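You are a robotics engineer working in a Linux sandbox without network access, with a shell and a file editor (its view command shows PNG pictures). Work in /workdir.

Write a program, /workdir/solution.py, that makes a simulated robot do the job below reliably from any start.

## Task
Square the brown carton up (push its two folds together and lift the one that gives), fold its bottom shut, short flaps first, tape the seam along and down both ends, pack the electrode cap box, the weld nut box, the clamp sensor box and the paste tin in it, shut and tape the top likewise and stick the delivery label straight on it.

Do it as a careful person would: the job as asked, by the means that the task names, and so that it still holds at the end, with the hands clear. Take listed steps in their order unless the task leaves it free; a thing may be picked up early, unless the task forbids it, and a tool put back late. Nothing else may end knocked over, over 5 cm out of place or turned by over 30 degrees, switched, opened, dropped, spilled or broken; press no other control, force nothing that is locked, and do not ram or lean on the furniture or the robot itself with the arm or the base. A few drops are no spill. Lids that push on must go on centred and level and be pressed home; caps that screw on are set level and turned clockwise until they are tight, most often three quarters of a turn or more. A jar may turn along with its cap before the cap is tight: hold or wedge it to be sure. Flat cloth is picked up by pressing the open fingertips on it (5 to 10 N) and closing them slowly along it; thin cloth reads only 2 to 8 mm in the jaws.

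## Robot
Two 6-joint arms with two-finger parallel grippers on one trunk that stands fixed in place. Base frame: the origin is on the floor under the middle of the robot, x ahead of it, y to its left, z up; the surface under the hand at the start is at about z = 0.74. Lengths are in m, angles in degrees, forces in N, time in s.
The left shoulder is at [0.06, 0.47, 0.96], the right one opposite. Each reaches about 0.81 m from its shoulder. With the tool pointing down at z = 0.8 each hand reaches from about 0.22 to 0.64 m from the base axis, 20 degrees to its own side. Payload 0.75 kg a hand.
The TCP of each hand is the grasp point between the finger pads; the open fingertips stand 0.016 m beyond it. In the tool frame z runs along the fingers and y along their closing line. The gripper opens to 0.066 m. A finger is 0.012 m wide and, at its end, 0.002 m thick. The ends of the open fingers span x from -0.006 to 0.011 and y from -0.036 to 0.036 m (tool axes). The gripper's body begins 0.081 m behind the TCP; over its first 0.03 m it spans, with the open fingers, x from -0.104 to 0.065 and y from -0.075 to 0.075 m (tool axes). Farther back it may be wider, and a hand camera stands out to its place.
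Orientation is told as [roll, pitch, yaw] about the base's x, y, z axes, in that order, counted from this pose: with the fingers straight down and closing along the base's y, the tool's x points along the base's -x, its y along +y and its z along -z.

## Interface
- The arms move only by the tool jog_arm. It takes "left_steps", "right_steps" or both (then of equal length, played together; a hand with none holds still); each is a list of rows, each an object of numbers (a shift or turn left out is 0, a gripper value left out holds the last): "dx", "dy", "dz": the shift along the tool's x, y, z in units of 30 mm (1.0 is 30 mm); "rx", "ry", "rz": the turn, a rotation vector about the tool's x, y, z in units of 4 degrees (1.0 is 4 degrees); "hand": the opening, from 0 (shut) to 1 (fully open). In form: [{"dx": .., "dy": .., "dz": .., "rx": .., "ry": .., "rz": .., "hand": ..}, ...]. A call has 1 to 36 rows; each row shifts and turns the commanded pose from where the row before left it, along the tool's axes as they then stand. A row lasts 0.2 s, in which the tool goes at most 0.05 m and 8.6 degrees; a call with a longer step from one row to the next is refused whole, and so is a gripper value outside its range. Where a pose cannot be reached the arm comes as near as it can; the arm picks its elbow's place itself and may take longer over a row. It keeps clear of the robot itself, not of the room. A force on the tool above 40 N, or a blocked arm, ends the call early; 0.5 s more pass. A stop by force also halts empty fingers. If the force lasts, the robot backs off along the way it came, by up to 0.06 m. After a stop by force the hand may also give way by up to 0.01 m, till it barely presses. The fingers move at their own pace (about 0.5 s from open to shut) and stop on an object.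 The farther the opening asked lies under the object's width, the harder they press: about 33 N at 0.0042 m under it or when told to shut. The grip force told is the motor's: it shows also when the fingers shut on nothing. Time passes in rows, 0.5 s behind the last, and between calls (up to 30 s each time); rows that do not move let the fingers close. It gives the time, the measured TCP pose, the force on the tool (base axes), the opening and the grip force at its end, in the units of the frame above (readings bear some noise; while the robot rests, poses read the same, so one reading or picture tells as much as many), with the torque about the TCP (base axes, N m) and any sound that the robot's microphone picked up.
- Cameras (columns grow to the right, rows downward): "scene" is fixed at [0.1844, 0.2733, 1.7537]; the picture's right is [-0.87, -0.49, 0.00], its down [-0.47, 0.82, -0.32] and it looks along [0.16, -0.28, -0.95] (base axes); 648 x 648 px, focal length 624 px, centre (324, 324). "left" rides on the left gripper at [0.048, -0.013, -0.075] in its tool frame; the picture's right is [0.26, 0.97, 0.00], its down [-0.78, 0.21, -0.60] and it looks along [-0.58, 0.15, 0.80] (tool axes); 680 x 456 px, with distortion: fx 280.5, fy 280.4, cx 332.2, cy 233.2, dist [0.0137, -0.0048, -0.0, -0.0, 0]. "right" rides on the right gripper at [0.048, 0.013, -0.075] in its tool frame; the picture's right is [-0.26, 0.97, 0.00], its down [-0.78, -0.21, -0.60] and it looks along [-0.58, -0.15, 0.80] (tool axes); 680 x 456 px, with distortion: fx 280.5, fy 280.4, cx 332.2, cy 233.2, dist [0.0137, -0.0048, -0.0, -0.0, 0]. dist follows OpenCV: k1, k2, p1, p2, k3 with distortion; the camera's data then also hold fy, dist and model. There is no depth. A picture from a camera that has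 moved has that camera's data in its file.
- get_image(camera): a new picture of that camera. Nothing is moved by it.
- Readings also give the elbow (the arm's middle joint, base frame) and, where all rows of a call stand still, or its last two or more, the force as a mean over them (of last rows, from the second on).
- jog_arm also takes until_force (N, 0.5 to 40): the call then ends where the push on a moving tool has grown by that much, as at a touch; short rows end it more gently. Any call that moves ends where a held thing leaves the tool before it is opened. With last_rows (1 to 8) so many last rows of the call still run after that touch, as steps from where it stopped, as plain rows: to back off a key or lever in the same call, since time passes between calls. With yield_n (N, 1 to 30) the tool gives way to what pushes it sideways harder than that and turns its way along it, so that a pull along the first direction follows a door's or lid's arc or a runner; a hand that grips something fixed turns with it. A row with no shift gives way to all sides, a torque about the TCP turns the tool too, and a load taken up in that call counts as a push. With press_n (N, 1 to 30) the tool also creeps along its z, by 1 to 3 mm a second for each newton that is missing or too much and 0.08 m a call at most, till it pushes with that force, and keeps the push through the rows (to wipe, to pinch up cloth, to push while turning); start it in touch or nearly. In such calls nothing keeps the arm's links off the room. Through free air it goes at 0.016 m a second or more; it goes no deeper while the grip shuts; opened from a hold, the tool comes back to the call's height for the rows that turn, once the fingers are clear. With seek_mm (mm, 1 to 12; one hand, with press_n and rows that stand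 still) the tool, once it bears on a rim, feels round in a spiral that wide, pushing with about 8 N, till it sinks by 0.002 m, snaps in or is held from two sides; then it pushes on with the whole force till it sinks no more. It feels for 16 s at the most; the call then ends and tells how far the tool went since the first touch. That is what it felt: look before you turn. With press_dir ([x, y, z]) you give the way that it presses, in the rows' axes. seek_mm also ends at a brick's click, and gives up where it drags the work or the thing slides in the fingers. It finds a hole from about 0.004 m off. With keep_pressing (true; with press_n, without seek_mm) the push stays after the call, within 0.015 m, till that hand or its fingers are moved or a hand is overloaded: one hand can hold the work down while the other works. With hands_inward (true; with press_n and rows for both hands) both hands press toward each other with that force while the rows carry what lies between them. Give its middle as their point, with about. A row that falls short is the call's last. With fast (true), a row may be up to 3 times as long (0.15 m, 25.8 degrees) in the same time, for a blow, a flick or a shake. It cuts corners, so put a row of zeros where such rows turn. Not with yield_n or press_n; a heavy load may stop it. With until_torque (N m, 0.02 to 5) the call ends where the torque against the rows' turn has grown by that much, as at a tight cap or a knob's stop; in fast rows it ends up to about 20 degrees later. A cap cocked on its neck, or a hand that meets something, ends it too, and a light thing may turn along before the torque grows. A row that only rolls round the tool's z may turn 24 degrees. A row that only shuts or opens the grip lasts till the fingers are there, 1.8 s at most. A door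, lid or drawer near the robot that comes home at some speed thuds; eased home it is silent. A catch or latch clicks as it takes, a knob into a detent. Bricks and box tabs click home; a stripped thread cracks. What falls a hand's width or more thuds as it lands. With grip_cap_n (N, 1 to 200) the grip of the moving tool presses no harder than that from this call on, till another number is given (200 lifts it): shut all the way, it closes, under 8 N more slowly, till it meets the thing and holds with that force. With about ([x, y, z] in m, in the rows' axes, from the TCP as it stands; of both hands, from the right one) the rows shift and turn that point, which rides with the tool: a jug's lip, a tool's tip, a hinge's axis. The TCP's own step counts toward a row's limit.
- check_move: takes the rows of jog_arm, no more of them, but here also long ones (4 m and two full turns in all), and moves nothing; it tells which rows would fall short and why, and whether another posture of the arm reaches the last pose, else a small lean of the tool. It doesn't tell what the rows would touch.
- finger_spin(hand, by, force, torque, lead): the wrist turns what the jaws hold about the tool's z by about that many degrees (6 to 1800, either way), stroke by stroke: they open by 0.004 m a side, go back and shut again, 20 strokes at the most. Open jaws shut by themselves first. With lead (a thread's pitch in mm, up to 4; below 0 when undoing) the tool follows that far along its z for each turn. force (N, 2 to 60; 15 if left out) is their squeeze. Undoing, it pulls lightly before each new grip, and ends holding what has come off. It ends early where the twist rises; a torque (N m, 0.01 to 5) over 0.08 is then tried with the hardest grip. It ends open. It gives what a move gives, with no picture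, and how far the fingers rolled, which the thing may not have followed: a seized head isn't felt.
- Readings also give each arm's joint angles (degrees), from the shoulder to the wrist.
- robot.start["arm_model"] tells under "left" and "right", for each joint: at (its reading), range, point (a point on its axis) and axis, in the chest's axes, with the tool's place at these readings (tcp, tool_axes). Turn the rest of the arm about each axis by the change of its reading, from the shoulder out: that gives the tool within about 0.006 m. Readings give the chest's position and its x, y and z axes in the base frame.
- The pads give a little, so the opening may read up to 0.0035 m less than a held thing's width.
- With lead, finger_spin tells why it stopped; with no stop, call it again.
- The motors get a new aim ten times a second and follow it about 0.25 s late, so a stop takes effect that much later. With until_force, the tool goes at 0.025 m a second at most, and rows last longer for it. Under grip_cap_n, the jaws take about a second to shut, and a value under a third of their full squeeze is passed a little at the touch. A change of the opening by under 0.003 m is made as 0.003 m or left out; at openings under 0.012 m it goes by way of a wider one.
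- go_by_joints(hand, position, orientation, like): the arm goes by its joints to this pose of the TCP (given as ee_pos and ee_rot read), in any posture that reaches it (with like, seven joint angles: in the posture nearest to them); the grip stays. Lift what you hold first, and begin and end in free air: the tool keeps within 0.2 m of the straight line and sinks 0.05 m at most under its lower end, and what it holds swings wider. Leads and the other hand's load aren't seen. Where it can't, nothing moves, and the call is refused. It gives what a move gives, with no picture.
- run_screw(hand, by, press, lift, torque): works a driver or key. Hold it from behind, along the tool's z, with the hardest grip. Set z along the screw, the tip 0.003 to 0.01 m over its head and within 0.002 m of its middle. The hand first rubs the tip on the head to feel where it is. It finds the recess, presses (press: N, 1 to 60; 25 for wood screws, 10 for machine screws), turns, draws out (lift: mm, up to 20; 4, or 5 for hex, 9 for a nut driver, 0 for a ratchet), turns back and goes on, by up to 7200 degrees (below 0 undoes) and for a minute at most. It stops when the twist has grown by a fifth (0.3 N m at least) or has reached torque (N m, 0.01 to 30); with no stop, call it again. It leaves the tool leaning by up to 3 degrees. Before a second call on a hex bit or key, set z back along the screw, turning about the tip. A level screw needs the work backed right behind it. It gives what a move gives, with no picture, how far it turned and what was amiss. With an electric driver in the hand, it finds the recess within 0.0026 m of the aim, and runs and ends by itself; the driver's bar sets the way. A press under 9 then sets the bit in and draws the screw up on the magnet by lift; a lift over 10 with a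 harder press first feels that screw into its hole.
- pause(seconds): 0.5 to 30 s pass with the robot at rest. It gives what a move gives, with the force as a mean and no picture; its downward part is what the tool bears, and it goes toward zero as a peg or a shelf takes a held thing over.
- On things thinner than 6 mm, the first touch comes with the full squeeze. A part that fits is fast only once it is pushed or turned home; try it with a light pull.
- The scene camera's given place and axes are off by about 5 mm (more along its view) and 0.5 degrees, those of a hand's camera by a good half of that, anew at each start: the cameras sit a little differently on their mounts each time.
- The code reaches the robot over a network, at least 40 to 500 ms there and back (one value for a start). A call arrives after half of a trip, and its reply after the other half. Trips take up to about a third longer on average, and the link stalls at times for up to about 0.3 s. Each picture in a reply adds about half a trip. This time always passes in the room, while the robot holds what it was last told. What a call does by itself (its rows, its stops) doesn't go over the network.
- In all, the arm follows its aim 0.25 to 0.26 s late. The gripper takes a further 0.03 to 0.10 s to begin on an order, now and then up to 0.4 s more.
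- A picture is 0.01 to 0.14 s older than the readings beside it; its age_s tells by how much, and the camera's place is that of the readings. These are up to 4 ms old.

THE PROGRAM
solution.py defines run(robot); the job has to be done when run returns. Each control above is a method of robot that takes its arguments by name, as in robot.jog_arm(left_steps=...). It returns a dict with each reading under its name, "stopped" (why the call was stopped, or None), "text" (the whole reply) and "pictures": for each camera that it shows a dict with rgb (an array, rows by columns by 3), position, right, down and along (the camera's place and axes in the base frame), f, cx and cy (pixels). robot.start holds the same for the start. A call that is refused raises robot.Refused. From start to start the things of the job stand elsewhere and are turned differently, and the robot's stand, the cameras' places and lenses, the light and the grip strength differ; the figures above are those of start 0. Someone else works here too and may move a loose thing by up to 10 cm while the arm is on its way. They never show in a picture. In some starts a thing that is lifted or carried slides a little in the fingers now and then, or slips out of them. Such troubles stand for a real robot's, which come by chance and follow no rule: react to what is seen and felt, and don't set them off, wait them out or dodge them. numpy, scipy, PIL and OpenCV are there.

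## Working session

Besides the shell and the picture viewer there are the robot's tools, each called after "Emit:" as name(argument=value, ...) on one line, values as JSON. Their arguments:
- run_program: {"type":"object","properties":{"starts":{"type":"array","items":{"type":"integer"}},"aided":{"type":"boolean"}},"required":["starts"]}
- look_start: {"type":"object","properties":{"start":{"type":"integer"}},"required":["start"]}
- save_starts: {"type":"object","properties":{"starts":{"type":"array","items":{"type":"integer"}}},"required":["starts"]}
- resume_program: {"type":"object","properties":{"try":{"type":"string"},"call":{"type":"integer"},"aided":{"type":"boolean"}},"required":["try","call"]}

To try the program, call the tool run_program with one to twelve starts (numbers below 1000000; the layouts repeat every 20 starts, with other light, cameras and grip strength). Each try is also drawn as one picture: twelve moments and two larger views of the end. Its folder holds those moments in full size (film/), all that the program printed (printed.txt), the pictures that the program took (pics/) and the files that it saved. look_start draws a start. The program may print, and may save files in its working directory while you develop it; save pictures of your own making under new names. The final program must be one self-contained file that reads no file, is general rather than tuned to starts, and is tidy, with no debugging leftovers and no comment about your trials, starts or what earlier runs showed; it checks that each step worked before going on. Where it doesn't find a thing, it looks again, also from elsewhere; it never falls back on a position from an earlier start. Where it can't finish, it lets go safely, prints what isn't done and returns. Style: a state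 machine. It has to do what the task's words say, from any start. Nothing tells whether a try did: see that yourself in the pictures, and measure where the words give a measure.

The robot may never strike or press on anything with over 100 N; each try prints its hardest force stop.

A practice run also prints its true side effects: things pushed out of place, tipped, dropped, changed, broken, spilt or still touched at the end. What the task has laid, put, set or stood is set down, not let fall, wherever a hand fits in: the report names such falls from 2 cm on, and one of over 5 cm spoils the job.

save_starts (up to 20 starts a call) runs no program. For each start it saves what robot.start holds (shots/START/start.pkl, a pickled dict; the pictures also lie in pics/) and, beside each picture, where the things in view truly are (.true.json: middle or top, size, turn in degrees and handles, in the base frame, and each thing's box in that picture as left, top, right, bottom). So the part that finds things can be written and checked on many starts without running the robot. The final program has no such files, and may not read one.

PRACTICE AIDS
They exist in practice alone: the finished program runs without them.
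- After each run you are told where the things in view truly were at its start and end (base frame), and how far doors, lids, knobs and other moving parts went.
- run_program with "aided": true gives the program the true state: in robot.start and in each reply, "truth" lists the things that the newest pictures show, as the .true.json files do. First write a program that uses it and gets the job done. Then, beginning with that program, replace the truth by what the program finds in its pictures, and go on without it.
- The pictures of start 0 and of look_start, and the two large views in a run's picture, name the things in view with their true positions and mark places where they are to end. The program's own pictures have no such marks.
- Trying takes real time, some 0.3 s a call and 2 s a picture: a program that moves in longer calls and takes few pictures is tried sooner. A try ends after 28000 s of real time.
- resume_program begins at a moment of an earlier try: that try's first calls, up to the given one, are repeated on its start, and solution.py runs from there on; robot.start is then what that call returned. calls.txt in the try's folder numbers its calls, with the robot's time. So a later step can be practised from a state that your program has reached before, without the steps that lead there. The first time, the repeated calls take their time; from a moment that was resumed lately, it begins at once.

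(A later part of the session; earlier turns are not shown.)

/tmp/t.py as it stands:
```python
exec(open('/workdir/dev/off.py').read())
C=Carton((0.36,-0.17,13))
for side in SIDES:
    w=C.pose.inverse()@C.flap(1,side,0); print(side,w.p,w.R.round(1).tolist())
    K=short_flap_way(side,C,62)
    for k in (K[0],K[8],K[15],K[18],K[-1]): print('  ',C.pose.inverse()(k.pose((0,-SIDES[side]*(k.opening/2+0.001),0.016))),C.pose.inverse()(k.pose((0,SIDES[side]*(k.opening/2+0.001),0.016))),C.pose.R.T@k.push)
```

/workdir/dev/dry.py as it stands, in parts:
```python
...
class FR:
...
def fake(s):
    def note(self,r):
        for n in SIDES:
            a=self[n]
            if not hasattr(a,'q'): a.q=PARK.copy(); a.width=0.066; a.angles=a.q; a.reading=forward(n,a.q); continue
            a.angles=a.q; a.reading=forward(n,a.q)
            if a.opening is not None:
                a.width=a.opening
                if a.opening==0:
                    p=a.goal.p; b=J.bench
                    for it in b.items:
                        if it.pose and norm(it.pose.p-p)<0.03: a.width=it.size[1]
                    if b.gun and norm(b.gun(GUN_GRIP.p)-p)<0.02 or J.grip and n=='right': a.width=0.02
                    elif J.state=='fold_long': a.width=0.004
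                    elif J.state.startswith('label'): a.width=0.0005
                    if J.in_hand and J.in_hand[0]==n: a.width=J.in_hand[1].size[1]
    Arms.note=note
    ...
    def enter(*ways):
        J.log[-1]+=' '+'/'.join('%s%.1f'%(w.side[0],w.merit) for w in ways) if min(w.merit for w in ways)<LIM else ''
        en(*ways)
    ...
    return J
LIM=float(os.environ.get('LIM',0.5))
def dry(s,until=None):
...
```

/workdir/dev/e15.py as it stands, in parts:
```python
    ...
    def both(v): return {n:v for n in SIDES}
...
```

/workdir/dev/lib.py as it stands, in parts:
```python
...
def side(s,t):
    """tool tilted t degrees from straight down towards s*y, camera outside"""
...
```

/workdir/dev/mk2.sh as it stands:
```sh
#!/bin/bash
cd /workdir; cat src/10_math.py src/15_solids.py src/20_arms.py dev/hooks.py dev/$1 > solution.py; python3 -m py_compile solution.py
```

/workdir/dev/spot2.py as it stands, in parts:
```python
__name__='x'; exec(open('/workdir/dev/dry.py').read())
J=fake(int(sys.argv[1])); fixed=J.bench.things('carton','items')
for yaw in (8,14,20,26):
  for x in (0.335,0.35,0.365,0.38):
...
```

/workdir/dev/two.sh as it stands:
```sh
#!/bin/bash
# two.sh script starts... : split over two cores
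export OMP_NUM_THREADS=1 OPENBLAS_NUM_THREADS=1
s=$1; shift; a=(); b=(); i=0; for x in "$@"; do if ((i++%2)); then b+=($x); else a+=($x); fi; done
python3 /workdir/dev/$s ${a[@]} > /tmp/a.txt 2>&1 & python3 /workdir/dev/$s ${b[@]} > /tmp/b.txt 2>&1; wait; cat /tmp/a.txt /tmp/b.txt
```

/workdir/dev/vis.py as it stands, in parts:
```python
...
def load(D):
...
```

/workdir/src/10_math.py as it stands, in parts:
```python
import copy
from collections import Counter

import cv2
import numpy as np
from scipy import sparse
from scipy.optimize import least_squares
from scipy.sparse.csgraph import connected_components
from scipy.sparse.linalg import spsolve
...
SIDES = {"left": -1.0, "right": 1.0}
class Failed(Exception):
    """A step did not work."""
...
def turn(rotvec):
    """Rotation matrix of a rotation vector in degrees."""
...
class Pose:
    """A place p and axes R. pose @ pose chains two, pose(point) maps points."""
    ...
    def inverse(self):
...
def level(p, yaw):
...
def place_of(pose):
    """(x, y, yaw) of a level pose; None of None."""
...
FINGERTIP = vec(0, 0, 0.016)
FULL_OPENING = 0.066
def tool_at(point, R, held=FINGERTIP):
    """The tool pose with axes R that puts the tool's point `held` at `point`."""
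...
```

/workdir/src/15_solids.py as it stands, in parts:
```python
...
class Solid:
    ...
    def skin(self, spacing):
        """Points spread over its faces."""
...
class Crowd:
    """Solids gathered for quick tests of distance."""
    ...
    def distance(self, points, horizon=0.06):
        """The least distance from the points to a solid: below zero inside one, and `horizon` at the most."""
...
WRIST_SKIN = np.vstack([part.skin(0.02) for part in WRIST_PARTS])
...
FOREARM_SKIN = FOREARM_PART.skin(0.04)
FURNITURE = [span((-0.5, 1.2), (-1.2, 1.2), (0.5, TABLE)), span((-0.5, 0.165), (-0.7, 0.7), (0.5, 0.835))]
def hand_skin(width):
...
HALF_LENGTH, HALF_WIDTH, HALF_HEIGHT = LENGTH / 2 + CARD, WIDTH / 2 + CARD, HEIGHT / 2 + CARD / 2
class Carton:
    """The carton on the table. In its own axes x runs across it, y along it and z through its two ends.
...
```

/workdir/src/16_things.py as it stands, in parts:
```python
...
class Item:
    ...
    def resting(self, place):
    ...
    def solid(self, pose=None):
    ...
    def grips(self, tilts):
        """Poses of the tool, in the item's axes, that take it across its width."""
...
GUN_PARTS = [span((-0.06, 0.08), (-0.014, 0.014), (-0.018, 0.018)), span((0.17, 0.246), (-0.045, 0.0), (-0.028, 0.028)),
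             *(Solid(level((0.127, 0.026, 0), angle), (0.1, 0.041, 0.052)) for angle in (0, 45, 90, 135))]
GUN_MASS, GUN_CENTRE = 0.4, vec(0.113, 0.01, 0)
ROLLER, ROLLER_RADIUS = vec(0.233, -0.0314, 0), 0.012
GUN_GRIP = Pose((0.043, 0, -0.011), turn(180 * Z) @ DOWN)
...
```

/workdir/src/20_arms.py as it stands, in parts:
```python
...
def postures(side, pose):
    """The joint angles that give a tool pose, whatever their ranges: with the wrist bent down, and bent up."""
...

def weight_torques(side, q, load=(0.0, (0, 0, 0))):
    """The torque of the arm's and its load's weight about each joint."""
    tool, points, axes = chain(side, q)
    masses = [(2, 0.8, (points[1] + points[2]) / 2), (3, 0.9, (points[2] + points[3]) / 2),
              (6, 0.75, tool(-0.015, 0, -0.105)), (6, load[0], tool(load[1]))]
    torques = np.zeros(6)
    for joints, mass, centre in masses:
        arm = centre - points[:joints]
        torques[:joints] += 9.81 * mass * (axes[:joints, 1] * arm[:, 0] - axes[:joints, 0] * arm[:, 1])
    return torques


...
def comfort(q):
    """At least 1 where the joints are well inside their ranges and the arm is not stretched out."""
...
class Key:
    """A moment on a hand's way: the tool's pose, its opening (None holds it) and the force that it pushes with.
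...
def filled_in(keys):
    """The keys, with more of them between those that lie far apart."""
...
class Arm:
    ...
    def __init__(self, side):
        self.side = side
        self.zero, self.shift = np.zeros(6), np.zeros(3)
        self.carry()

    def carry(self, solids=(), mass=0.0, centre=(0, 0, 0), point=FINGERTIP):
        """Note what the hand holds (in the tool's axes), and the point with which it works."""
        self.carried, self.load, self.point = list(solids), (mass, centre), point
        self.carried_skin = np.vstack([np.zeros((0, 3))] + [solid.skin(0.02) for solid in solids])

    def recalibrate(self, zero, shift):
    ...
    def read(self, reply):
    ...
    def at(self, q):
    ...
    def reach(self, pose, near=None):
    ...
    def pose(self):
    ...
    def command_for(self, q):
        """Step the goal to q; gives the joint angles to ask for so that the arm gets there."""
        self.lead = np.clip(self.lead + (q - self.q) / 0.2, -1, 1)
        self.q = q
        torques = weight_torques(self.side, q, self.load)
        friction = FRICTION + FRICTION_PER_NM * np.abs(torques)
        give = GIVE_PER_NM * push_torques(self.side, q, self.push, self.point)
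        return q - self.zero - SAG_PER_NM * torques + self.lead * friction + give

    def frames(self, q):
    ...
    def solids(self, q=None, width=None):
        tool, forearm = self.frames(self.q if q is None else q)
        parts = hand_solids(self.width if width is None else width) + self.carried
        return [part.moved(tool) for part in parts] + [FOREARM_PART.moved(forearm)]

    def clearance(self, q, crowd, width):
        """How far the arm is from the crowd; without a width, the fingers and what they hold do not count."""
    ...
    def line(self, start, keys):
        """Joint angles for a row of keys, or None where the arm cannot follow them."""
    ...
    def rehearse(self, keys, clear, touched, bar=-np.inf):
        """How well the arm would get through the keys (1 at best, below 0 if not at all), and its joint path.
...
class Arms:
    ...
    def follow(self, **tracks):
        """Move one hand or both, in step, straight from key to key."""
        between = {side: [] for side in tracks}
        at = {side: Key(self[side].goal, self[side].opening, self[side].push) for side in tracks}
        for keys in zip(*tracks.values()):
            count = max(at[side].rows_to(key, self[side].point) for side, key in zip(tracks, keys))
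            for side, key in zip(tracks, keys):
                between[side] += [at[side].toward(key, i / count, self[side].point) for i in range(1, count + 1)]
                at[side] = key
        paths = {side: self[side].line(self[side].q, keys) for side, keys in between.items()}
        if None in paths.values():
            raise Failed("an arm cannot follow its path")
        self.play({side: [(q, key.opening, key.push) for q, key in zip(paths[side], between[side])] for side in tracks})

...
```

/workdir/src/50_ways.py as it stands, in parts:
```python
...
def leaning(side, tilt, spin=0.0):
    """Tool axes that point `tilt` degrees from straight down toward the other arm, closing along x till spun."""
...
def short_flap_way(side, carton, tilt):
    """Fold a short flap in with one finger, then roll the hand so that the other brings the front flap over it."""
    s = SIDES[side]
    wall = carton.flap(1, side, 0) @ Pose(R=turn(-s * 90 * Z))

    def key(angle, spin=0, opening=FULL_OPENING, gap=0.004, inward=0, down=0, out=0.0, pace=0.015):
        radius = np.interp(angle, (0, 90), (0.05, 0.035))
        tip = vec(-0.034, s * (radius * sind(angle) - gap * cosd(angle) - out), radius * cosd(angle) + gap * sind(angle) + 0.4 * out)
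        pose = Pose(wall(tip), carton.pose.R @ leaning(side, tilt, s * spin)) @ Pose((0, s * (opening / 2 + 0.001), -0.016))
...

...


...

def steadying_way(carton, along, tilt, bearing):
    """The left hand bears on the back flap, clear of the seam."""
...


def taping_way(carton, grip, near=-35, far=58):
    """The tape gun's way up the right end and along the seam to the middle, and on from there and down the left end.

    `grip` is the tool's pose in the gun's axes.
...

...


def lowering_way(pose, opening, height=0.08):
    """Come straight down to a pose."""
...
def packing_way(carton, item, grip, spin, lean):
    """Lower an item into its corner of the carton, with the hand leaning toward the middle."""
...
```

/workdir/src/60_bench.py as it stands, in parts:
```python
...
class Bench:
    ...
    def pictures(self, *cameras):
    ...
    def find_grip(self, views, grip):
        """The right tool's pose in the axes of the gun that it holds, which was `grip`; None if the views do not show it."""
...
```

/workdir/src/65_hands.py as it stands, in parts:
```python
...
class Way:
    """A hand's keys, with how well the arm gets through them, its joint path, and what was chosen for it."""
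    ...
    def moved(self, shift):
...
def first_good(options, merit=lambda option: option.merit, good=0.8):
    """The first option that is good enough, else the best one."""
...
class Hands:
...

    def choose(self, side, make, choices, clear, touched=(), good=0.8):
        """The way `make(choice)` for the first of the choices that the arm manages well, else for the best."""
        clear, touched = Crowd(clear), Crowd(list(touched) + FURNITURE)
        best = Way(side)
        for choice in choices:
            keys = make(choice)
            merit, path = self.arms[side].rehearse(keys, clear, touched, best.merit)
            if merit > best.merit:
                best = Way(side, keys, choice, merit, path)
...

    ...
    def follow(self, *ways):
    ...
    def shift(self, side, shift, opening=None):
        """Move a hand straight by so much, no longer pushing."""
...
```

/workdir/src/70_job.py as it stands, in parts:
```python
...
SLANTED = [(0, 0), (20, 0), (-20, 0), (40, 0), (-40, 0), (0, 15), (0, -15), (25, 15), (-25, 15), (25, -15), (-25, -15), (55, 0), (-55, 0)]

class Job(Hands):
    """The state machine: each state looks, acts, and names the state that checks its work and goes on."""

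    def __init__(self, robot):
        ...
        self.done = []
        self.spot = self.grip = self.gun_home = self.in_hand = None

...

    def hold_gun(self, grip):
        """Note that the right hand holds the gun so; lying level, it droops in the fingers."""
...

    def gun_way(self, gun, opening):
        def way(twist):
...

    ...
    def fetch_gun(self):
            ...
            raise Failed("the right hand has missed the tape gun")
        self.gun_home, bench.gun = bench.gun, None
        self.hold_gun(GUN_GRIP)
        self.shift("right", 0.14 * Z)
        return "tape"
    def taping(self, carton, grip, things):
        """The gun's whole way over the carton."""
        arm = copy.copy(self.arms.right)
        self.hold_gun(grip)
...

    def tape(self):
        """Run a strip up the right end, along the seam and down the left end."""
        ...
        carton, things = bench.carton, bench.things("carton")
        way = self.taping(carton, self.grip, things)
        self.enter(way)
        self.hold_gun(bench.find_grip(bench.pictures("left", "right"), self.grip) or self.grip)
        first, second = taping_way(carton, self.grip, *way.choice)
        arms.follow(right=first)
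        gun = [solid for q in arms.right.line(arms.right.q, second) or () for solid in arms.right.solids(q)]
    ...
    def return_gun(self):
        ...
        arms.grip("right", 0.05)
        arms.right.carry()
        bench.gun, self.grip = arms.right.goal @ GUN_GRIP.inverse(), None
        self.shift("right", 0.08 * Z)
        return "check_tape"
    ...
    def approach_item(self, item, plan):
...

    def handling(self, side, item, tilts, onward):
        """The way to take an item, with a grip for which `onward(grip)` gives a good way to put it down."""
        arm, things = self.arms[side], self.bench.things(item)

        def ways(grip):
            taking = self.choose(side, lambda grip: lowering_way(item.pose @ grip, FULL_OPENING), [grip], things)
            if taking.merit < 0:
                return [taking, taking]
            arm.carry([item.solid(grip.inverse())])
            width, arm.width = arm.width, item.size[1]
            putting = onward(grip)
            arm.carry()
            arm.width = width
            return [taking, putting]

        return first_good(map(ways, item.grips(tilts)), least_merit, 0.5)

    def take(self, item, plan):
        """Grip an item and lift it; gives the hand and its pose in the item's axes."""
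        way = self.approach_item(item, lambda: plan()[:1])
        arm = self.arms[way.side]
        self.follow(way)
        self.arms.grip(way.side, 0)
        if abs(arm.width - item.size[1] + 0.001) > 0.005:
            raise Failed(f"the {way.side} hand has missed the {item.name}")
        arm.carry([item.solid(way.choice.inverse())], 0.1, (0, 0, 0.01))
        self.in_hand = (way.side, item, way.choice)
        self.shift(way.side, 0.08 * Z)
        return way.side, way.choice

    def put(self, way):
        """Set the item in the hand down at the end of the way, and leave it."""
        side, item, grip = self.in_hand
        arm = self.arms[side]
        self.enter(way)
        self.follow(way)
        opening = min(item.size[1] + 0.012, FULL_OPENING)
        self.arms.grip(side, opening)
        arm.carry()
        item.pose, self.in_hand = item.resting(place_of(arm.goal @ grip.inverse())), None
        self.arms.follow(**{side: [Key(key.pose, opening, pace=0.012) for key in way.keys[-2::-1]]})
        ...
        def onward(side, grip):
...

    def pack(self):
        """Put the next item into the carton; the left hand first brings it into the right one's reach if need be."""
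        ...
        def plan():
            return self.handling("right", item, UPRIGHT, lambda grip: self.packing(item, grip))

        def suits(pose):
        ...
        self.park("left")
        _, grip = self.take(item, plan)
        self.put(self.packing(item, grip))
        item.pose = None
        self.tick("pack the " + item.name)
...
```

```bash
cd /workdir; sed -i 's/Pose(R=turn(-s \* 90 \* Z))/Pose(R=turn(s * 90 * Z))/' src/50_ways.py; python3 /tmp/t.py | head -6; sed -i 's/for yaw in (8,14,20,26)/for yaw in (2,8,14,20)/' dev/spot2.py; python3 dev/spot2.py 7
```

```text
left [0.    0.122 0.047] [[-0.0, -1.0, 0.0], [1.0, 0.0, 0.0], [0.0, 0.0, 1.0]]
   [-0.034  0.152  0.097] [-0.102  0.152  0.097] [0. 0. 0.]
   [-0.034   0.0931  0.0775] [-0.102   0.0931  0.0775] [ 0.  -3.5 -3. ]
   [-0.034   0.0868  0.0461] [-0.102   0.0868  0.0461] [ 0.  0. -6.]
   [-0.034   0.0871  0.0441] [-0.034   0.0551  0.1041] [ 0.  0. -6.]
   [-0.034  0.177  0.089] [-0.034   0.1451  0.149 ] [0. 0. 0.]
2 0.335  99x9999x99 99x9999x99 99x9999x99 9929999099 9959999x99
2 0.35  99x9999x99 99x9999x99 99x9999x99 9919999299 9979999199
2 0.365  99x9999x99 99x9999x99 99x9999x99 9909999399 9999999399
2 0.38  99x9999x99 99x9999x99 99x9999x99 99x9999199 9989999699
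8 0.335  99x9999x99 99x9999x99 9959999499 9989999399 9979999399
8 0.35  99x9999x99 99x9999x99 9949999599 9989999599 9989999599
8 0.365  99x9999x99 99x9999x99 9939999599 9999999899 9999999799
8 0.38  99x9999x99 99x9999x99 9929999499 9999999899 9999999999
14 0.335  79x9999199 6989999799 5999999899 3999999799 4999989799
14 0.35  89x9999199 7989999699 6999999999 5999999999 6999989999
14 0.365  99x9999099 8979999699 7999999999 6999999999 7999989999
14 0.38  99x9999x99 9969999699 8999999999 7999999999 8999999999
20 0.335  2999959899 1999959998 1999949999 3999929999 5999929999
20 0.35  3999999899 1999999999 1999999999 3998979999 5999959999
20 0.365  3999999899 2999999999 1999999999 3999979999 5998959999
20 0.38  3999999799 2999999899 2998999999 4999979999 6997949999
```

```bash
cd /workdir; sed -i 's/^WORK_SPOTS = .*/WORK_SPOTS = [(x, y, yaw) for x in (0.375, 0.355) for yaw in (12, 16) for y in (-0.175, -0.16, -0.195)]/' src/70_job.py; time dev/two.sh dry.py $(seq 0 19) | cut -c1-260
```

```text
0 (0.375, -0.175, 12) 1s rows485 clear: >cl stand: l0.9/r0.4 fold_long: FAILED the right hand has missed the back flap @['fold_long']
2 (0.375, -0.175, 12) 1s rows537 clear: >cl clear: >we stand: l0.9/r0.1 fold_long: FAILED the right hand has missed the back flap @['fold_long']
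4 (0.375, -0.175, 12) 1s rows436 fold_long: FAILED the right hand has missed the back flap @['fold_long']
6 (0.375, -0.175, 12) 1s rows503 clear: >cl stand: l0.9/r0.2 fold_long: FAILED the right hand has missed the back flap @['fold_long']
8 (0.375, -0.175, 12) 1s rows508 clear: >el fold_long: FAILED the right hand has missed the back flap @['fold_long']
10 (0.375, -0.175, 12) 1s rows491 clear: >cl fold_long: FAILED the right hand has missed the back flap @['fold_long']
12 (0.375, -0.175, 12) 1s rows499 clear: >el fold_long: FAILED the right hand has missed the back flap @['fold_long']
14 (0.375, -0.175, 12) 4s rows587 clear: >el clear: >cl square: l0.5/r0.9 fold_long: FAILED the right hand has missed the back flap @['fold_long']
16 (0.375, -0.175, 12) 1s rows529 clear: >cl l0.5 fold_long: FAILED the right hand has missed the back flap @['fold_long']
18 (0.375, -0.175, 12) 2s rows473 clear: >el square: l0.8/r0.0 fold_long: FAILED the right hand has missed the back flap @['fold_long']
1 (0.375, -0.175, 12) 1s rows488 clear: >cl stand: l0.9/r0.5 fold_long: FAILED the right hand has missed the back flap @['fold_long']
3 (0.375, -0.175, 12) 2s rows591 clear: >el clear: >we square: l0.3/r1.0 stand: l0.9/r0.5 fold_long: FAILED the right hand has missed the back flap @['fold_long']
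5 (0.375, -0.175, 12) 1s rows532 clear: >cl clear: >el fold_long: FAILED the right hand has missed the back flap @['fold_long']
7 (0.375, -0.175, 12) 1s rows547 clear: >el clear: >cl stand: l0.9/r0.3 fold_long: FAILED the right hand has missed the back flap @['fold_long']
9 (0.375, -0.175, 12) 1s rows430 fold_long: FAILED the right hand has missed the back flap @['fold_long']
11 (0.375, -0.175, 12) 1s rows474 clear: >cl stand: l0.9/r0.1 fold_long: FAILED the right hand has missed the back flap @['fold_long']
13 (0.375, -0.175, 12) 2s rows465 clear: >el fold_long: FAILED the right hand has missed the back flap @['fold_long']
15 (0.375, -0.175, 12) 1s rows479 clear: >cl l0.4 stand: l0.9/r0.3 fold_long: FAILED the right hand has missed the back flap @['fold_long']
17 (0.355, -0.16, 12) 3s rows486 clear: >el fold_long: FAILED the right hand has missed the back flap @['fold_long']
19 (0.375, -0.175, 12) 1s rows553 clear: >cl clear: >el fold_long: FAILED the right hand has missed the back flap @['fold_long']
real	0m18.923s
user	0m36.796s
sys	0m0.127s
```

```bash
cd /workdir; python3 - <<'E'
s=open('src/65_hands.py').read()
s=s.replace('''    def choose(self, side, make, choices, clear, touched=(), good=0.8):
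        """The way `make(choice)` for the first of the choices that the arm manages well, else for the best."""
        clear, touched = Crowd(clear), Crowd(list(touched) + FURNITURE)
        best = Way(side)
        for choice in choices:
            keys = make(choice)
            merit, path = self.arms[side].rehearse(keys, clear, touched, best.merit)
''','''    def choose(self, side, make, choices, clear, touched=(), good=0.8, holding=None):
        """The way `make(choice)` for the first of the choices that the arm manages well, else for the best.

        `holding` tells what the hand will hold by then, if not what it holds now.
        """
        clear, touched = Crowd(clear), Crowd(list(touched) + FURNITURE)
        arm, best = copy.copy(self.arms[side]), Way(side)
        if holding:
            arm.carry(holding)
            arm.width = holding.width
        for choice in choices:
            keys = make(choice)
            merit, path = arm.rehearse(keys, clear, touched, best.merit)
''')
open('src/65_hands.py','w').write(s)

s=open('src/20_arms.py').read()
s=s.replace('''        self.carry()

    def carry(self, solids=(), mass=0.0, centre=(0, 0, 0), point=FINGERTIP):
        """Note what the hand holds (in the tool's axes), and the point with which it works."""
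        self.carried, self.load, self.point = list(solids), (mass, centre), point
        self.carried_skin = np.vstack([np.zeros((0, 3))] + [solid.skin(0.02) for solid in solids])
''','''        self.load = NOTHING
''')
s=s.replace('''def weight_torques(side, q, load=(0.0, (0, 0, 0))):''','''class Load:
    """A thing in a hand: the tool's pose in its axes, its width there, and its solids, centre of mass and working point."""

    def __init__(self, thing, grip, width, solids, mass=0.0, centre=(0, 0, 0), point=None):
        self.thing, self.grip, self.width, self.mass = thing, grip, width, mass
        held = grip.inverse()
        self.solids, self.centre = [solid.moved(held) for solid in solids], held(centre)
        self.point = FINGERTIP if point is None else held(point)
        self.skin = np.vstack([np.zeros((0, 3))] + [solid.skin(0.02) for solid in self.solids])


NOTHING = Load(None, Pose(), 0, [])


def weight_torques(side, q, load):''')
s=s.replace('(6, load[0], tool(load[1]))','(6, load.mass, tool(load.centre))')
s=s.replace('self.push, self.point)','self.push, self.load.point)').replace('+ self.carried\n','+ self.load.solids\n').replace('self.carried_skin','self.load.skin').replace('self[side].point','self[side].load.point')
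open('src/20_arms.py','w').write(s)

s=open('src/65_hands.py').read()
s=s.replace('''            arm.carry(holding)
            arm.width = holding.width
''','''            arm.load, arm.width = holding, holding.width
''')
open('src/65_hands.py','w').write(s)

s=open('src/70_job.py').read()
s=s.replace('''        self.spot = self.grip = self.gun_home = self.in_hand = None''','''        self.spot = self.gun_home = None''')
a=s.index('    def hold_gun'); b=s.index('    def gun_way')
s=s[:a]+s[b:]
s=s.replace('''class Job(Hands):''','''def held_gun(grip):
    return Load("gun", grip, 0.02, GUN_PARTS, GUN_MASS, GUN_CENTRE, ROLLER)


def held_item(item, grip):
    return Load(item, grip, item.size[1], [item.solid(Pose())], 0.1)


class Job(Hands):''')
s=s.replace('''        self.gun_home, bench.gun = bench.gun, None
        self.hold_gun(GUN_GRIP)
''','''        self.gun_home, bench.gun, arms.right.load = bench.gun, None, held_gun(GUN_GRIP)
''')
a=s.index('        arm = copy.copy(self.arms.right)'); b=s.index('    def tape(')
s=s[:a]+'''        return self.choose("right", lambda leans: sum(taping_way(carton, grip, *leans), []),
                           [(near, far) for far in (58, 54) for near in (-25, -35, -15)], things, holding=held_gun(grip))

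'''+s[b:]
s=s.replace('''        way = self.taping(carton, self.grip, things)
        self.enter(way)
        self.hold_gun(bench.find_grip(bench.pictures("left", "right"), self.grip) or self.grip)
        first, second = taping_way(carton, self.grip, *way.choice)
''','''        way = self.taping(carton, GUN_GRIP, things)
        self.enter(way)
        grip = bench.find_grip(bench.pictures("left", "right"), GUN_GRIP) or GUN_GRIP
        arms.right.load = held_gun(grip)
        first, second = taping_way(carton, grip, *way.choice)
''')
s=s.replace('''        arms.right.carry()
        bench.gun, self.grip = arms.right.goal @ GUN_GRIP.inverse(), None
''','''        bench.gun, arms.right.load = arms.right.goal @ GUN_GRIP.inverse(), NOTHING
''')
a=s.index('    def handling('); b=s.index('    def pack(')
s=s[:a]+'''    def handling(self, side, item, tilts, onward):
        """The ways to take an item and to put it down, which `onward(side, load)` gives, for the grip that suits both."""
        things = self.bench.things(item)

        def ways(grip):
            taking = self.choose(side, lambda grip: lowering_way(item.pose @ grip, FULL_OPENING), [grip], things)
            return [taking, onward(side, held_item(item, grip)) if taking.merit > 0 else taking]

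        return first_good(map(ways, item.grips(tilts)), least_merit, 0.5)

    def take(self, item, plan):
        """Grip an item and lift it; gives the hand and its load."""
        way = self.approach_item(item, lambda: plan()[:1])
        arm = self.arms[way.side]
        self.follow(way)
        self.arms.grip(way.side, 0)
        if abs(arm.width - item.size[1] + 0.001) > 0.005:
            raise Failed(f"the {way.side} hand has missed the {item.name}")
        arm.load = held_item(item, way.choice)
        item.pose = None
        self.shift(way.side, 0.08 * Z)
        return way.side, arm.load

    def put(self, way):
        """Set the item in the hand down at the end of the way, and leave it."""
        arm = self.arms[way.side]
        item, opening = arm.load.thing, min(arm.load.width + 0.012, FULL_OPENING)
        self.enter(way)
        self.follow(way)
        self.arms.grip(way.side, opening)
        item.pose, arm.load = item.resting(place_of(arm.goal @ arm.load.grip.inverse())), NOTHING
        self.arms.follow(**{way.side: [Key(key.pose, opening, pace=0.012) for key in way.keys[-2::-1]]})

    def move_item(self, item, places, suits=lambda pose: True):
        """Take an item to the first of the places that is free and suits."""
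        things = self.bench.things(item)
        crowd = Crowd(things + FURNITURE[1:])
        poses = (item.resting((*place, yaw)) for place in places for yaw in range(0, 180, 30))
        poses = list(islice((pose for pose in poses if crowd.distance(item.solid(pose).skin(0.02)) > 0.025 and suits(pose)), 24))

        def setting(side, load):
            flips = [pose @ level(0 * Z, flip) for pose in poses for flip in (0, 180)]
            return self.choose(side, lambda pose: lowering_way(pose @ load.grip, None), flips, things, holding=load)

        def plan():
            return first_good((self.handling(side, item, SLANTED, setting) for side in SIDES), least_merit, 0.4)

        self.put(setting(*self.take(item, plan)))

    def packing(self, side, load):
        carton, item = self.bench.carton, load.thing
        choices = [(spin, lean) for lean in (5, 10, 0) for spin in np.arange(90, 450, 30 if item.round else 180)]
        return self.choose(side, lambda choice: packing_way(carton, item, load.grip, *choice), choices,
                           self.bench.things(item, "carton"), carton.solids(), 0.5, load)

'''+s[b:]
s=s.replace('''lambda grip: self.packing(item, grip))''','''self.packing)''').replace('''        _, grip = self.take(item, plan)
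        self.put(self.packing(item, grip))
''','''        self.put(self.packing(*self.take(item, plan)))
''')
open('src/70_job.py','w').write(s)
s=open('src/10_math.py').read()
s=s.replace('from collections import Counter\n','from collections import Counter\nfrom itertools import islice\n').replace('from scipy.optimize import least_squares\n','')
open('src/10_math.py','w').write(s)

s=open('dev/dry.py').read()
s=s.replace("or J.grip and n=='right'","").replace("if J.in_hand and J.in_hand[0]==n: a.width=J.in_hand[1].size[1]","if a.load.thing: a.width=a.load.width")
s=s.replace("'%s%.1f'%(w.side[0],w.merit) for w in ways)","explain(J,w) for w in ways if w.merit<LIM)")
s=s.replace("LIM=float","""def explain(J,w):
    if w.path is None: return w.side[0]+'X'
    a=J.arms[w.side]; P=np.array(w.path); cf=[comfort(q) for q in P]; i=int(np.argmin(cf)); o='%s%.1f'%(w.side[0],w.merit)
    if cf[i]<w.merit+0.11: return o+'q%s@%d/%d'%(str(P[i].round().astype(int).tolist()).replace(' ',''),i,len(P))
    b=J.bench; wd=a.width; ws=[]
    for k in filled_in(w.keys): wd=wd if k.opening is None else k.opening; ws.append(wd)
    G={'table':FURNITURE[:1],'plat':FURNITURE[1:],'leaf':b.fixtures,'feed':b.feeder,'gun':[p.moved(b.gun) for p in GUN_PARTS] if b.gun else [],'carton':b.carton.solids(),**{it.name[:2]:[it.solid()] for it in b.items if it.pose}}
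    r=[]
    for n,g in G.items():
        for soft in (0,1):
            d=[a.clearance(q,Crowd(g),None if soft else x)/(0.015 if soft else 0.02) for q,x in zip(P,ws)] if g else [9]
            r.append((abs(min(d)-w.merit),n,int(np.argmin(d))))
    return o+'%s@%d/%d'%(*min(r)[1:],len(P))
LIM=float""")
open('dev/dry.py','w').write(s)
E
time dev/two.sh dry.py $(seq 0 19) | cut -c1-330
```

```text
0 (0.375, -0.175, 12) 1s rows682 clear: >cl stand: r0.4q[-11,27,136,81,80,-163]@1/21 tape: l-1.0carton@1/3 FAILED the left hand cannot get at its work @['tape', 'enter', 'enter']
2 (0.375, -0.175, 12) 1s rows737 clear: >cl clear: >we stand: r0.1q[-15,30,137,76,81,-167]@1/22 tape: l-1.0carton@1/3 FAILED the left hand cannot get at its work @['tape', 'enter', 'enter']
4 (0.375, -0.175, 12) 1s rows634 tape: l-1.0carton@1/3 FAILED the left hand cannot get at its work @['tape', 'enter', 'enter']
6 (0.375, -0.175, 12) 2s rows763 clear: >cl stand: r0.2q[-11,30,136,81,80,-166]@1/22 fetch_gun: r0.5q[-13,4,133,0,44,162]@0/4 tape: l-1.0carton@1/3 FAILED the left hand cannot get at its work @['tape', 'enter', 'enter']
8 (0.375, -0.175, 12) 1s rows710 clear: >el tape: l-1.0carton@1/3 FAILED the left hand cannot get at its work @['tape', 'enter', 'enter']
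10 (0.375, -0.175, 12) 1s rows691 clear: >cl fetch_gun: r0.4q[-18,19,110,0,51,163]@0/4 tape: l-1.0carton@1/3 FAILED the left hand cannot get at its work @['tape', 'enter', 'enter']
12 (0.375, -0.175, 12) 1s rows701 clear: >el tape: l-1.0carton@1/3 FAILED the left hand cannot get at its work @['tape', 'enter', 'enter']
14 (0.375, -0.175, 12) 4s rows828 clear: >el clear: >cl square: l0.5q[64,61,54,-3,32,67]@4/19 tape: l-1.0carton@1/3 FAILED the left hand cannot get at its work @['tape', 'enter', 'enter']
16 (0.375, -0.175, 12) 1s rows720 clear: >cl l0.5carton@3/4 tape: l-1.0carton@1/3 FAILED the left hand cannot get at its work @['tape', 'enter', 'enter']
18 (0.375, -0.175, 12) 3s rows677 clear: >el square: r0.0gun@2/33 tape: l-1.0carton@1/3 FAILED the left hand cannot get at its work @['tape', 'enter', 'enter']
1 (0.375, -0.175, 12) 1s rows689 clear: >cl stand: r0.5q[-11,31,131,81,80,-163]@1/21 fetch_gun: r0.4q[-23,17,113,0,50,164]@0/4 tape: l-1.0carton@1/3 FAILED the left hand cannot get at its work @['tape', 'enter', 'enter']
3 (0.375, -0.175, 12) 2s rows786 clear: >el clear: >we square: l0.3q[41,63,50,29,43,8]@4/22 stand: r0.5q[-11,31,132,81,80,-163]@1/21 tape: l-1.0carton@1/3 FAILED the left hand cannot get at its work @['tape', 'enter', 'enter']
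5 (0.375, -0.175, 12) 1s rows744 clear: >cl clear: >el tape: l-1.0carton@1/3 FAILED the left hand cannot get at its work @['tape', 'enter', 'enter']
7 (0.375, -0.175, 12) 1s rows742 clear: >el clear: >cl stand: r0.3q[-12,31,134,75,82,-164]@1/22 tape: l-1.0carton@1/3 FAILED the left hand cannot get at its work @['tape', 'enter', 'enter']
9 (0.375, -0.175, 12) 1s rows630 tape: l-1.0carton@1/3 FAILED the left hand cannot get at its work @['tape', 'enter', 'enter']
11 (0.375, -0.175, 12) 1s rows675 clear: >cl stand: r0.1q[-12,30,137,81,80,-167]@1/22 tape: l-1.0carton@1/3 FAILED the left hand cannot get at its work @['tape', 'enter', 'enter']
13 (0.375, -0.175, 12) 2s rows662 clear: >el tape: l-1.0carton@1/3 FAILED the left hand cannot get at its work @['tape', 'enter', 'enter']
15 (0.375, -0.175, 12) 1s rows688 clear: >cl l0.4q[55,54,47,-19,70,66]@0/4 stand: r0.3q[-12,31,133,80,80,-164]@1/21 tape: l-1.0carton@1/3 FAILED the left hand cannot get at its work @['tape', 'enter', 'enter']
17 (0.355, -0.16, 12) 5s rows902 clear: >el tape: l0.0carton@1/3 turn_over: r-1.0gun@28/29 FAILED the right hand cannot get at its work @['turn_over', 'carry', 'approach_carton', 'approach', 'enter', 'enter']
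19 (0.375, -0.175, 12) 1s rows761 clear: >cl clear: >el tape: l-1.0carton@1/3 FAILED the left hand cannot get at its work @['tape', 'enter', 'enter']
real	0m22.933s
user	0m44.391s
sys	0m0.425s
```

```bash
cd /workdir; cut -c1-110 runs/055_start7/printed.txt; cut -c1-110 runs/053_start7/printed.txt | head -5; cut -c1-110 runs/051_start7/printed.txt | tail -16
cat > dev/spot3.py <<'E'
__name__='x'; exec(open('/workdir/dev/dry.py').read())
J=fake(int(sys.argv[1])); fixed=J.bench.things('carton','items'); a=J.arms.right; a.load=held_gun(GUN_GRIP); a.width=0.02
for spot in [(x,y,yaw) for yaw in (12,16) for x in (0.355,0.375) for y in (-0.16,-0.18)]:
  o=''
  for C in (Carton(spot),Carton(spot,sealed=True)):
    w=J.taping(C,GUN_GRIP,fixed); f,sec=taping_way(C,GUN_GRIP,*w.choice); n=len(filled_in(f))
    for cut in (0,2):
        gun=[s for q in a.line(w.path[n-1],filled_in(sec[:len(sec)-cut])) for s in a.solids(q)]
        st=J.choose('left',lambda c:steadying_way(C,*c),[(al,t,b) for al in (0.09,0.06,0.03) for t in (25,35,45,55) for b in (-80,-60,-40,-20)],fixed+gun,good=2); o+=' %.1f %s'%(st.merit,st.choice)
  print(spot,o)
E
python3 dev/spot3.py 7
```

```text
   grip [ 0.0392 -0.0024 -0.0113] [ 0.  -2.4  1.3] roller [ 0.0007  0.1357 -0.0121] w 0.0197
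0.0
[  1. 141. -10.] t215 R e[2,-3,-3] r[1,0,0] F[2,20,-9] box[321,-197,876] -88.0 90
[ -1. 143. -29.] t217 R e[1,-2,-1] r[1,0,0] F[-1,0,0] box[321,-197,876] -88.0 90
[  0. 143. -47.] t218 R e[1,-2,0] r[1,0,0] F[1,4,-1] box[321,-197,876] -88.0 90
[ -0. 146. -63.] t219 R e[0,-1,0] r[1,0,0] F[1,25,-11] box[321,-197,876] -88.0 90
[ -1. 172. -43.] t221 R e[-1,0,-1] r[1,0,0] F[1,15,-8] box[321,-198,876] -88.0 90
[ -1. 202. -24.] t223 R e[-1,0,-3] r[0,0,0] F[1,4,-12] box[321,-198,876] -88.0 90
  NOTE heard: snap
[ -3. 222.  27.] t225 R e[-2,1,-3] r[0,0,0] F[3,21,-5] box[321,-198,876] -88.0 90
[ -1. 240.  68.] t228 R e[-1,0,-2] r[0,0,0] F[1,21,-3] box[321,-198,876] -88.0 90
[ -3. 260. 107.] t230 R e[-2,1,-3] r[0,0,0] F[2,20,-3] box[321,-198,876] -88.0 90
[ -3. 279. 143.] t232 R e[-1,1,-6] r[-1,0,0] F[1,8,-6] box[321,-198,876] -88.0 90
[ -0. 297. 188.] t234 R e[0,-1,-1] r[-1,0,0] F[-1,-18,-12] box[321,-198,876] -88.0 90
   grip [ 0.0392 -0.0024 -0.0113] [ 0.  -2.4  1.3] roller [ 0.0007  0.1357 -0.0121] w 0.0197
  NOTE heard: snap
[ -3. 164. -25.] t225 R e[-2,1,-3] r[1,0,0] F[1,26,-9] box[382,-186,876] -74.0 90 Kb:90 Fb:90 Lb:90 Lw:89
[ -2. 163. -55.] t228 R e[-2,0,-3] r[1,0,0] F[0,7,-2] box[382,-186,876] -74.0 90 Kb:90 Fb:90 Lb:90 Lw:89
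[ -2. 173. -51.] t230 R e[-3,1,0] r[1,0,0] F[1,19,-8] box[384,-198,876] -74.0 90 Kb:90 Fb:90 Lb:90 Lw:89
   grip [ 0.0408 -0.0032 -0.0117] [ 0.  -1.9  0.2] roller [-0.0054  0.1432  0.0395] w 0.0194
  NOTE heard: rip
in [ -0. 137.  34.] t209 R e[3,-5,-2] r[3,0,-1] F[-2,-8,-2] box[320,-197,876] -88.0 90 Kb:90 Fb:90 Ft:2 Lb:90 
down [  1. 137.  22.] t210 R e[3,-4,-1] r[3,0,-1] F[1,7,2] box[320,-197,876] -88.0 90 Kb:90 Fb:90 Lb:90 Lw:89 
  NOTE the left forearm leant on something, up to 4 N
down [  1. 136.   7.] t212 R e[5,-7,1] r[3,0,-2] F[-1,5,3] box[321,-197,876] -88.0 90 Kb:90 Fb:90 Lb:90 Lw:89 
  NOTE the left forearm leant on something, up to 4 N
down [  1. 135.  -8.] t213 R e[5,-6,-1] r[2,0,-2] F[0,5,1] box[322,-198,876] -88.0 90 Kb:90 Fb:90 Lb:90 Lw:89 
   grip [ 0.0398 -0.0029 -0.0113] [ 0.  -2.4  1.9] roller [ 0.003   0.1371 -0.0134] w 0.0197
54 [  2. 134. -12.] t215 R e[8,-8,-7] r[2,0,-2] F[2,28,-10] box[322,-198,876] -88.0 90 Kb:90 Fb:90 Lb:90 Lw:89
46 [  3. 133. -11.] t216 R e[7,-8,-8] r[2,0,-2] F[1,24,-9] box[322,-198,876] -88.0 90 Kb:90 Fb:90 Lb:90 Lw:89 
38 [  3. 135.  -4.] t217 R e[5,-6,-2] r[1,0,-1] F[2,23,-5] box[322,-198,876] -88.0 90 Kb:90 Fb:90 Lb:90 Lw:89 
30 [  3. 141.  -1.] t218 R e[3,-5,0] r[2,0,-1] F[1,22,-3] box[322,-198,876] -88.0 90 Kb:90 Fb:90 Lb:90 Lw:89 R
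22 [  5. 147.   2.] t220 R e[3,-5,4] r[2,-1,-1] F[0,20,0] box[322,-198,876] -88.0 90 Kb:90 Fb:90 Lb:90 Lw:89 R
22 [  7. 156.  -7.] t221 R e[-1,2,16] r[3,-2,1] F[2,18,14] box[320,-198,876] -88.0 90 Kb:90 Fb:90 Lb:90 Lw:89 
   grip [ 0.0422 -0.0028 -0.0113] [-0.   0.6  1.9] roller [-0.001   0.1624 -0.0064] w 0.0198
(0.355, -0.16, 12)  -0.1 (0.09, 55, -40) 0.0 (0.09, 55, -40) -0.1 (0.09, 55, -40) 0.0 (0.09, 55, -40)
(0.355, -0.18, 12)  -0.5 (0.09, 55, -40) -0.5 (0.09, 55, -40) -0.1 (0.09, 55, -40) 0.0 (0.09, 55, -40)
(0.375, -0.16, 12)  -0.6 (0.09, 55, -40) -0.6 (0.09, 55, -40) -0.1 (0.09, 55, -40) 0.0 (0.09, 55, -40)
(0.375, -0.18, 12)  -1.0 (0.09, 35, -20) -1.0 (0.09, 45, -20) -0.7 (0.09, 55, -40) -0.7 (0.09, 55, -40)
(0.355, -0.16, 16)  -0.1 (0.09, 55, -40) 0.0 (0.09, 55, -40) -0.1 (0.09, 55, -40) 0.0 (0.09, 55, -40)
(0.355, -0.18, 16)  -0.1 (0.09, 55, -40) 0.0 (0.09, 55, -40) -0.1 (0.09, 55, -40) 0.0 (0.09, 55, -40)
(0.375, -0.16, 16)  -0.1 (0.09, 55, -40) 0.0 (0.09, 55, -40) -0.1 (0.09, 55, -40) 0.0 (0.09, 55, -40)
(0.375, -0.18, 16)  -0.2 (0.09, 55, -40) -0.2 (0.09, 55, -40) -0.1 (0.09, 55, -40) 0.0 (0.09, 55, -40)
```

```bash
cd /workdir; cat > dev/spot3.py <<'E'
__name__='x'; exec(open('/workdir/dev/dry.py').read())
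J=fake(int(sys.argv[1])); fixed=J.bench.things('carton','items'); a=J.arms.right; a.load=held_gun(GUN_GRIP); a.width=0.02; L=J.arms.left
C=Carton((0.355,-0.16,14))
w=J.taping(C,GUN_GRIP,fixed); f,sec=taping_way(C,GUN_GRIP,*w.choice); n=len(filled_in(f))
P=a.line(w.path[n-1],filled_in(sec))
for c in [(0.09,t,b) for t in (25,35,45,55) for b in (-60,-40,-20,0)]:
    k=steadying_way(C,*c)[-1]; q=L.reach(k.pose)
    if q is None: print(c,'far'); continue
    tool,fore=L.frames(q)
    D=lambda pts:' '.join('%3d'%(1000*Crowd(a.solids(p)).distance(pts)) for p in P[3::2])
    print(c,'%.1f'%comfort(q),'fing',D(tool(hand_skin(0)[len(WRIST_SKIN):])),'| wrist',D(tool(WRIST_SKIN)),'| fore',D(fore(FOREARM_SKIN)))
E
python3 dev/spot3.py 7
```

```text
(0.09, 25, -60) far
(0.09, 25, -40) far
(0.09, 25, -20) 0.1 fing  24  25  34  38  41  43  38  35  30 | wrist -12 -20 -19 -17 -14 -17 -19 -19 -19 | fore  17   0  -6  11  29  -5 -10   4  16
(0.09, 25, 0) 1.0 fing  20  20  21  22  22  22  22  23  20 | wrist -18 -17 -18  -7   0  -4 -14 -18 -15 | fore   6 -11  -5  13  35  -6  -4  -5   1
(0.09, 35, -60) far
(0.09, 35, -40) -0.4 fing  33  34  35  38  50  55  46  41  41 | wrist  15  -5 -15 -16 -10 -16 -17 -12 -19 | fore  60  27   4   5  12  -3  14  31  56
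(0.09, 35, -20) 1.4 fing  30  30  33  37  41  42  39  33  32 | wrist  -1 -17 -19 -20 -18 -19 -20 -20 -19 | fore  40   7 -11  16  35   1  -1  13  38
(0.09, 35, 0) 2.2 fing  20  20  20  22  22  22  22  20  20 | wrist -13 -18 -18 -18 -10 -16 -18 -18 -17 | fore  15  -5  -4  13  33  -7 -11  -5  11
(0.09, 45, -60) far
(0.09, 45, -40) far
(0.09, 45, -20) 0.6 fing  32  33  34  37  42  43  38  36  39 | wrist   9  -8 -19 -19 -19 -20 -19 -18 -19 | fore  60  29 -10  15  31   8   9  34  54
(0.09, 45, 0) 2.5 fing  20  20  20  22  22  22  20  20  20 | wrist  -4 -18 -18 -18 -18 -18 -18 -18 -20 | fore  45   8  -5   9  15 -12 -10   7  36
(0.09, 55, -60) far
(0.09, 55, -40) far
(0.09, 55, -20) far
(0.09, 55, 0) far
```

```bash
cd /workdir; python3 - <<'E'
s=open('src/50_ways.py').read()
a=s.index('def steadying_way'); b=s.index('def taping_way')
s=s[:a]+'''def steadying_way(carton, across, along, tilt, bearing, spin):
    """The left hand bears on a long flap, clear of the seam."""
    R = carton.pose.R @ turn(bearing * Z) @ leaning("left", tilt, spin)
    return [Key(tool_at(carton.pose(across, along, HALF_HEIGHT + height), R), 0, -down * Z, pace)
            for height, down, pace in ((0.03, 0, 0.01), (0.002, 0, 0.008), (0.002, 18, 0.008))]


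'''+s[b:]
open('src/50_ways.py','w').write(s)
E
cat > dev/spot3.py <<'E'
__name__='x'; exec(open('/workdir/dev/dry.py').read())
J=fake(7); fixed=J.bench.things('carton','items'); a=J.arms.right; a.load=held_gun(GUN_GRIP); a.width=0.02; L=J.arms.left
for spot in [(0.365,-0.17,13)]:
  C=Carton(spot,sealed=bool(int(sys.argv[1])))
  w=J.taping(C,GUN_GRIP,fixed); f,sec=taping_way(C,GUN_GRIP,*w.choice); n=len(filled_in(f))
  gun=Crowd(fixed+[s for q in a.line(w.path[n-1],filled_in(sec)) for s in a.solids(q)]); T=Crowd(FURNITURE+C.solids()); r=[]
  for c in [(ac,al,t,b*-np.sign(ac),sp) for ac in (-0.068,0.068) for al in (0.1,) for t in (45,55,65,72) for b in (0,15,30,45,60) for sp in (90,-90,0,180)]:
      r.append((round(L.rehearse(steadying_way(C,*c),gun,T)[0],2),c))
  print(spot,*sorted(r)[::-1][:14],sep='\n')
E
dev/two.sh spot3.py 0 1 | sed 's/np.float64//g' | paste - - -
```

```text
(0.365, -0.17, 13)	((1.0), (0.068, 0.1, 72, (-30.0), -90))	(0.95, (0.068, 0.1, 65, (-30.0), -90))
(0.86, (0.068, 0.1, 72, (-30.0), 180))	(0.86, (0.068, 0.1, 72, (-30.0), 0))	(0.68, (0.068, 0.1, 65, (-30.0), 180))
(0.68, (0.068, 0.1, 65, (-30.0), 0))	(0.41, (0.068, 0.1, 55, (-30.0), -90))	(0.37, (0.068, 0.1, 55, (-30.0), 180))
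(0.37, (0.068, 0.1, 55, (-30.0), 0))	((0.15), (0.068, 0.1, 72, (-45.0), 180))	((0.15), (0.068, 0.1, 72, (-45.0), 0))
((0.15), (0.068, 0.1, 72, (-45.0), -90))	(0.12, (0.068, 0.1, 45, (-30.0), -90))	((0.05), (0.068, 0.1, 72, (-45.0), 90))
(0.365, -0.17, 13)	(0.64, (0.068, 0.1, 55, (-30.0), -90))	(0.6, (0.068, 0.1, 65, (-30.0), 0))
(0.37, (0.068, 0.1, 55, (-30.0), 0))	(0.27, (0.068, 0.1, 45, (-30.0), -90))	(0.25, (0.068, 0.1, 65, (-30.0), -90))
((0.25), (0.068, 0.1, 65, (-45.0), 0))	((0.25), (0.068, 0.1, 65, (-45.0), -90))	((0.15), (0.068, 0.1, 65, (-45.0), 90))
((0.09), (0.068, 0.1, 55, (-45.0), 0))	((0.09), (0.068, 0.1, 55, (-45.0), -90))	(0.01, (0.068, 0.1, 45, (-30.0), 180))
(0.01, (0.068, 0.1, 45, (-30.0), 0))	(-0.0, (0.068, 0.1, 55, (-30.0), 180))	(-0.0, (0.068, 0.1, 55, (-45.0), 180))
```

```bash
cd /workdir; cat > dev/spot4.py <<'E'
__name__='x'; exec(open('/workdir/dev/dry.py').read())
J=fake(7); fixed=J.bench.things('carton','items'); a=J.arms.right; a.load=held_gun(GUN_GRIP); a.width=0.02; L=J.arms.left
C=Carton((0.365,-0.17,13),sealed=True)
w=J.taping(C,GUN_GRIP,fixed); f,sec=taping_way(C,GUN_GRIP,*w.choice); n=len(filled_in(f))
P=a.line(w.path[n-1],filled_in(sec)); print(len(P),[str((C.pose.inverse()(a.at(p).p)[1:]*100).round().astype(int).tolist()) for p in P[3::2]])
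for c in [(-0.068,0.1,t,b,sp) for t in (60,72) for b in (15,35) for sp in (90,-90,0)]:
    k=steadying_way(C,*c)[-1]; qs=[q for q in postures('left',k.pose)]; q=max(qs,key=comfort)
    tool,fore=L.frames(q)
    D=lambda pts:' '.join('%3d'%(1000*Crowd(a.solids(p)).distance(pts)) for p in P[3::2])
    print(c[2:],q.round().astype(int).tolist(),'fing',D(tool(hand_skin(0)[len(WRIST_SKIN):])),'| wrist',D(tool(WRIST_SKIN)),'| %.3f'%L.clearance(q,Crowd(FURNITURE),0))
E
python3 dev/spot4.py
```

```text
20 ['[16, 26]', '[22, 23]', '[26, 20]', '[28, 15]', '[28, 12]', '[28, 16]', '[26, 21]', '[22, 25]', '[16, 29]']
(60, 15, 90) [72, 33, 105, 26, -20, -110] fing  29  29  30  31  31  31  31  31  29 | wrist   0  -7 -32 -33 -33 -33 -25  -3  -6 | 0.022
(60, 15, -90) [72, 33, 105, 26, -20, 70] fing  34  34  34  36  32  39  39  40  38 | wrist   0  -9 -33 -34 -32 -33 -23 -16 -15 | 0.022
(60, 15, 0) [72, 33, 105, 26, -20, -20] fing  24  22  23  23  23  23  23  22  21 | wrist -10 -13 -28 -34 -33 -30 -31 -11 -14 | 0.026
(60, 35, 90) [80, 36, 98, -103, 33, 37] fing  32  32  32  35  33  48  49  52  49 | wrist   2  -5 -32 -34 -33 -33 -30   7  24 | 0.003
(60, 35, -90) [80, 36, 98, 77, -33, 37] fing  34  35  35  37  37  54  55  58  56 | wrist   2  -5 -32 -33 -33 -32 -27   1   7 | 0.003
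(60, 35, 0) [80, 36, 98, -103, 33, 127] fing  35  36  37  38  30  44  49  48  46 | wrist -16 -12 -32 -34 -32 -32 -34  -4   8 | 0.006
(72, 15, 90) [72, 37, 109, 16, -39, -99] fing  31  31  31  32  30  34  34  33  32 | wrist  24   0 -14 -30 -29 -29  -2  -3  -3 | 0.020
(72, 15, -90) [72, 37, 109, 16, -39, 81] fing  34  35  35  36  32  41  42  41  40 | wrist  24   0  -9 -32 -27 -28  -9 -15  -7 | 0.014
(72, 15, 0) [72, 37, 109, 16, -39, -9] fing  29  25  25  26  26  26  25  24  24 | wrist  -2 -16 -13 -32 -32 -34  -9 -11  -8 | 0.017
(72, 35, 90) [81, 40, 102, -123, 46, 57] fing  32  33  32  34  32  44  51  52  52 | wrist  24   4  -5 -29 -29 -30   0  25  31 | -0.014
(72, 35, -90) [81, 40, 102, -123, 46, -123] fing  34  35  35  37  37  48  55  58  58 | wrist  24   4  -6 -32 -28 -30   2   8  19 | -0.014
(72, 35, 0) [81, 40, 102, 57, -46, -33] fing  36  37  37  39  26  47  51  50  50 | wrist   0  -4 -11 -31 -32 -33  -4   0  26 | -0.011
```

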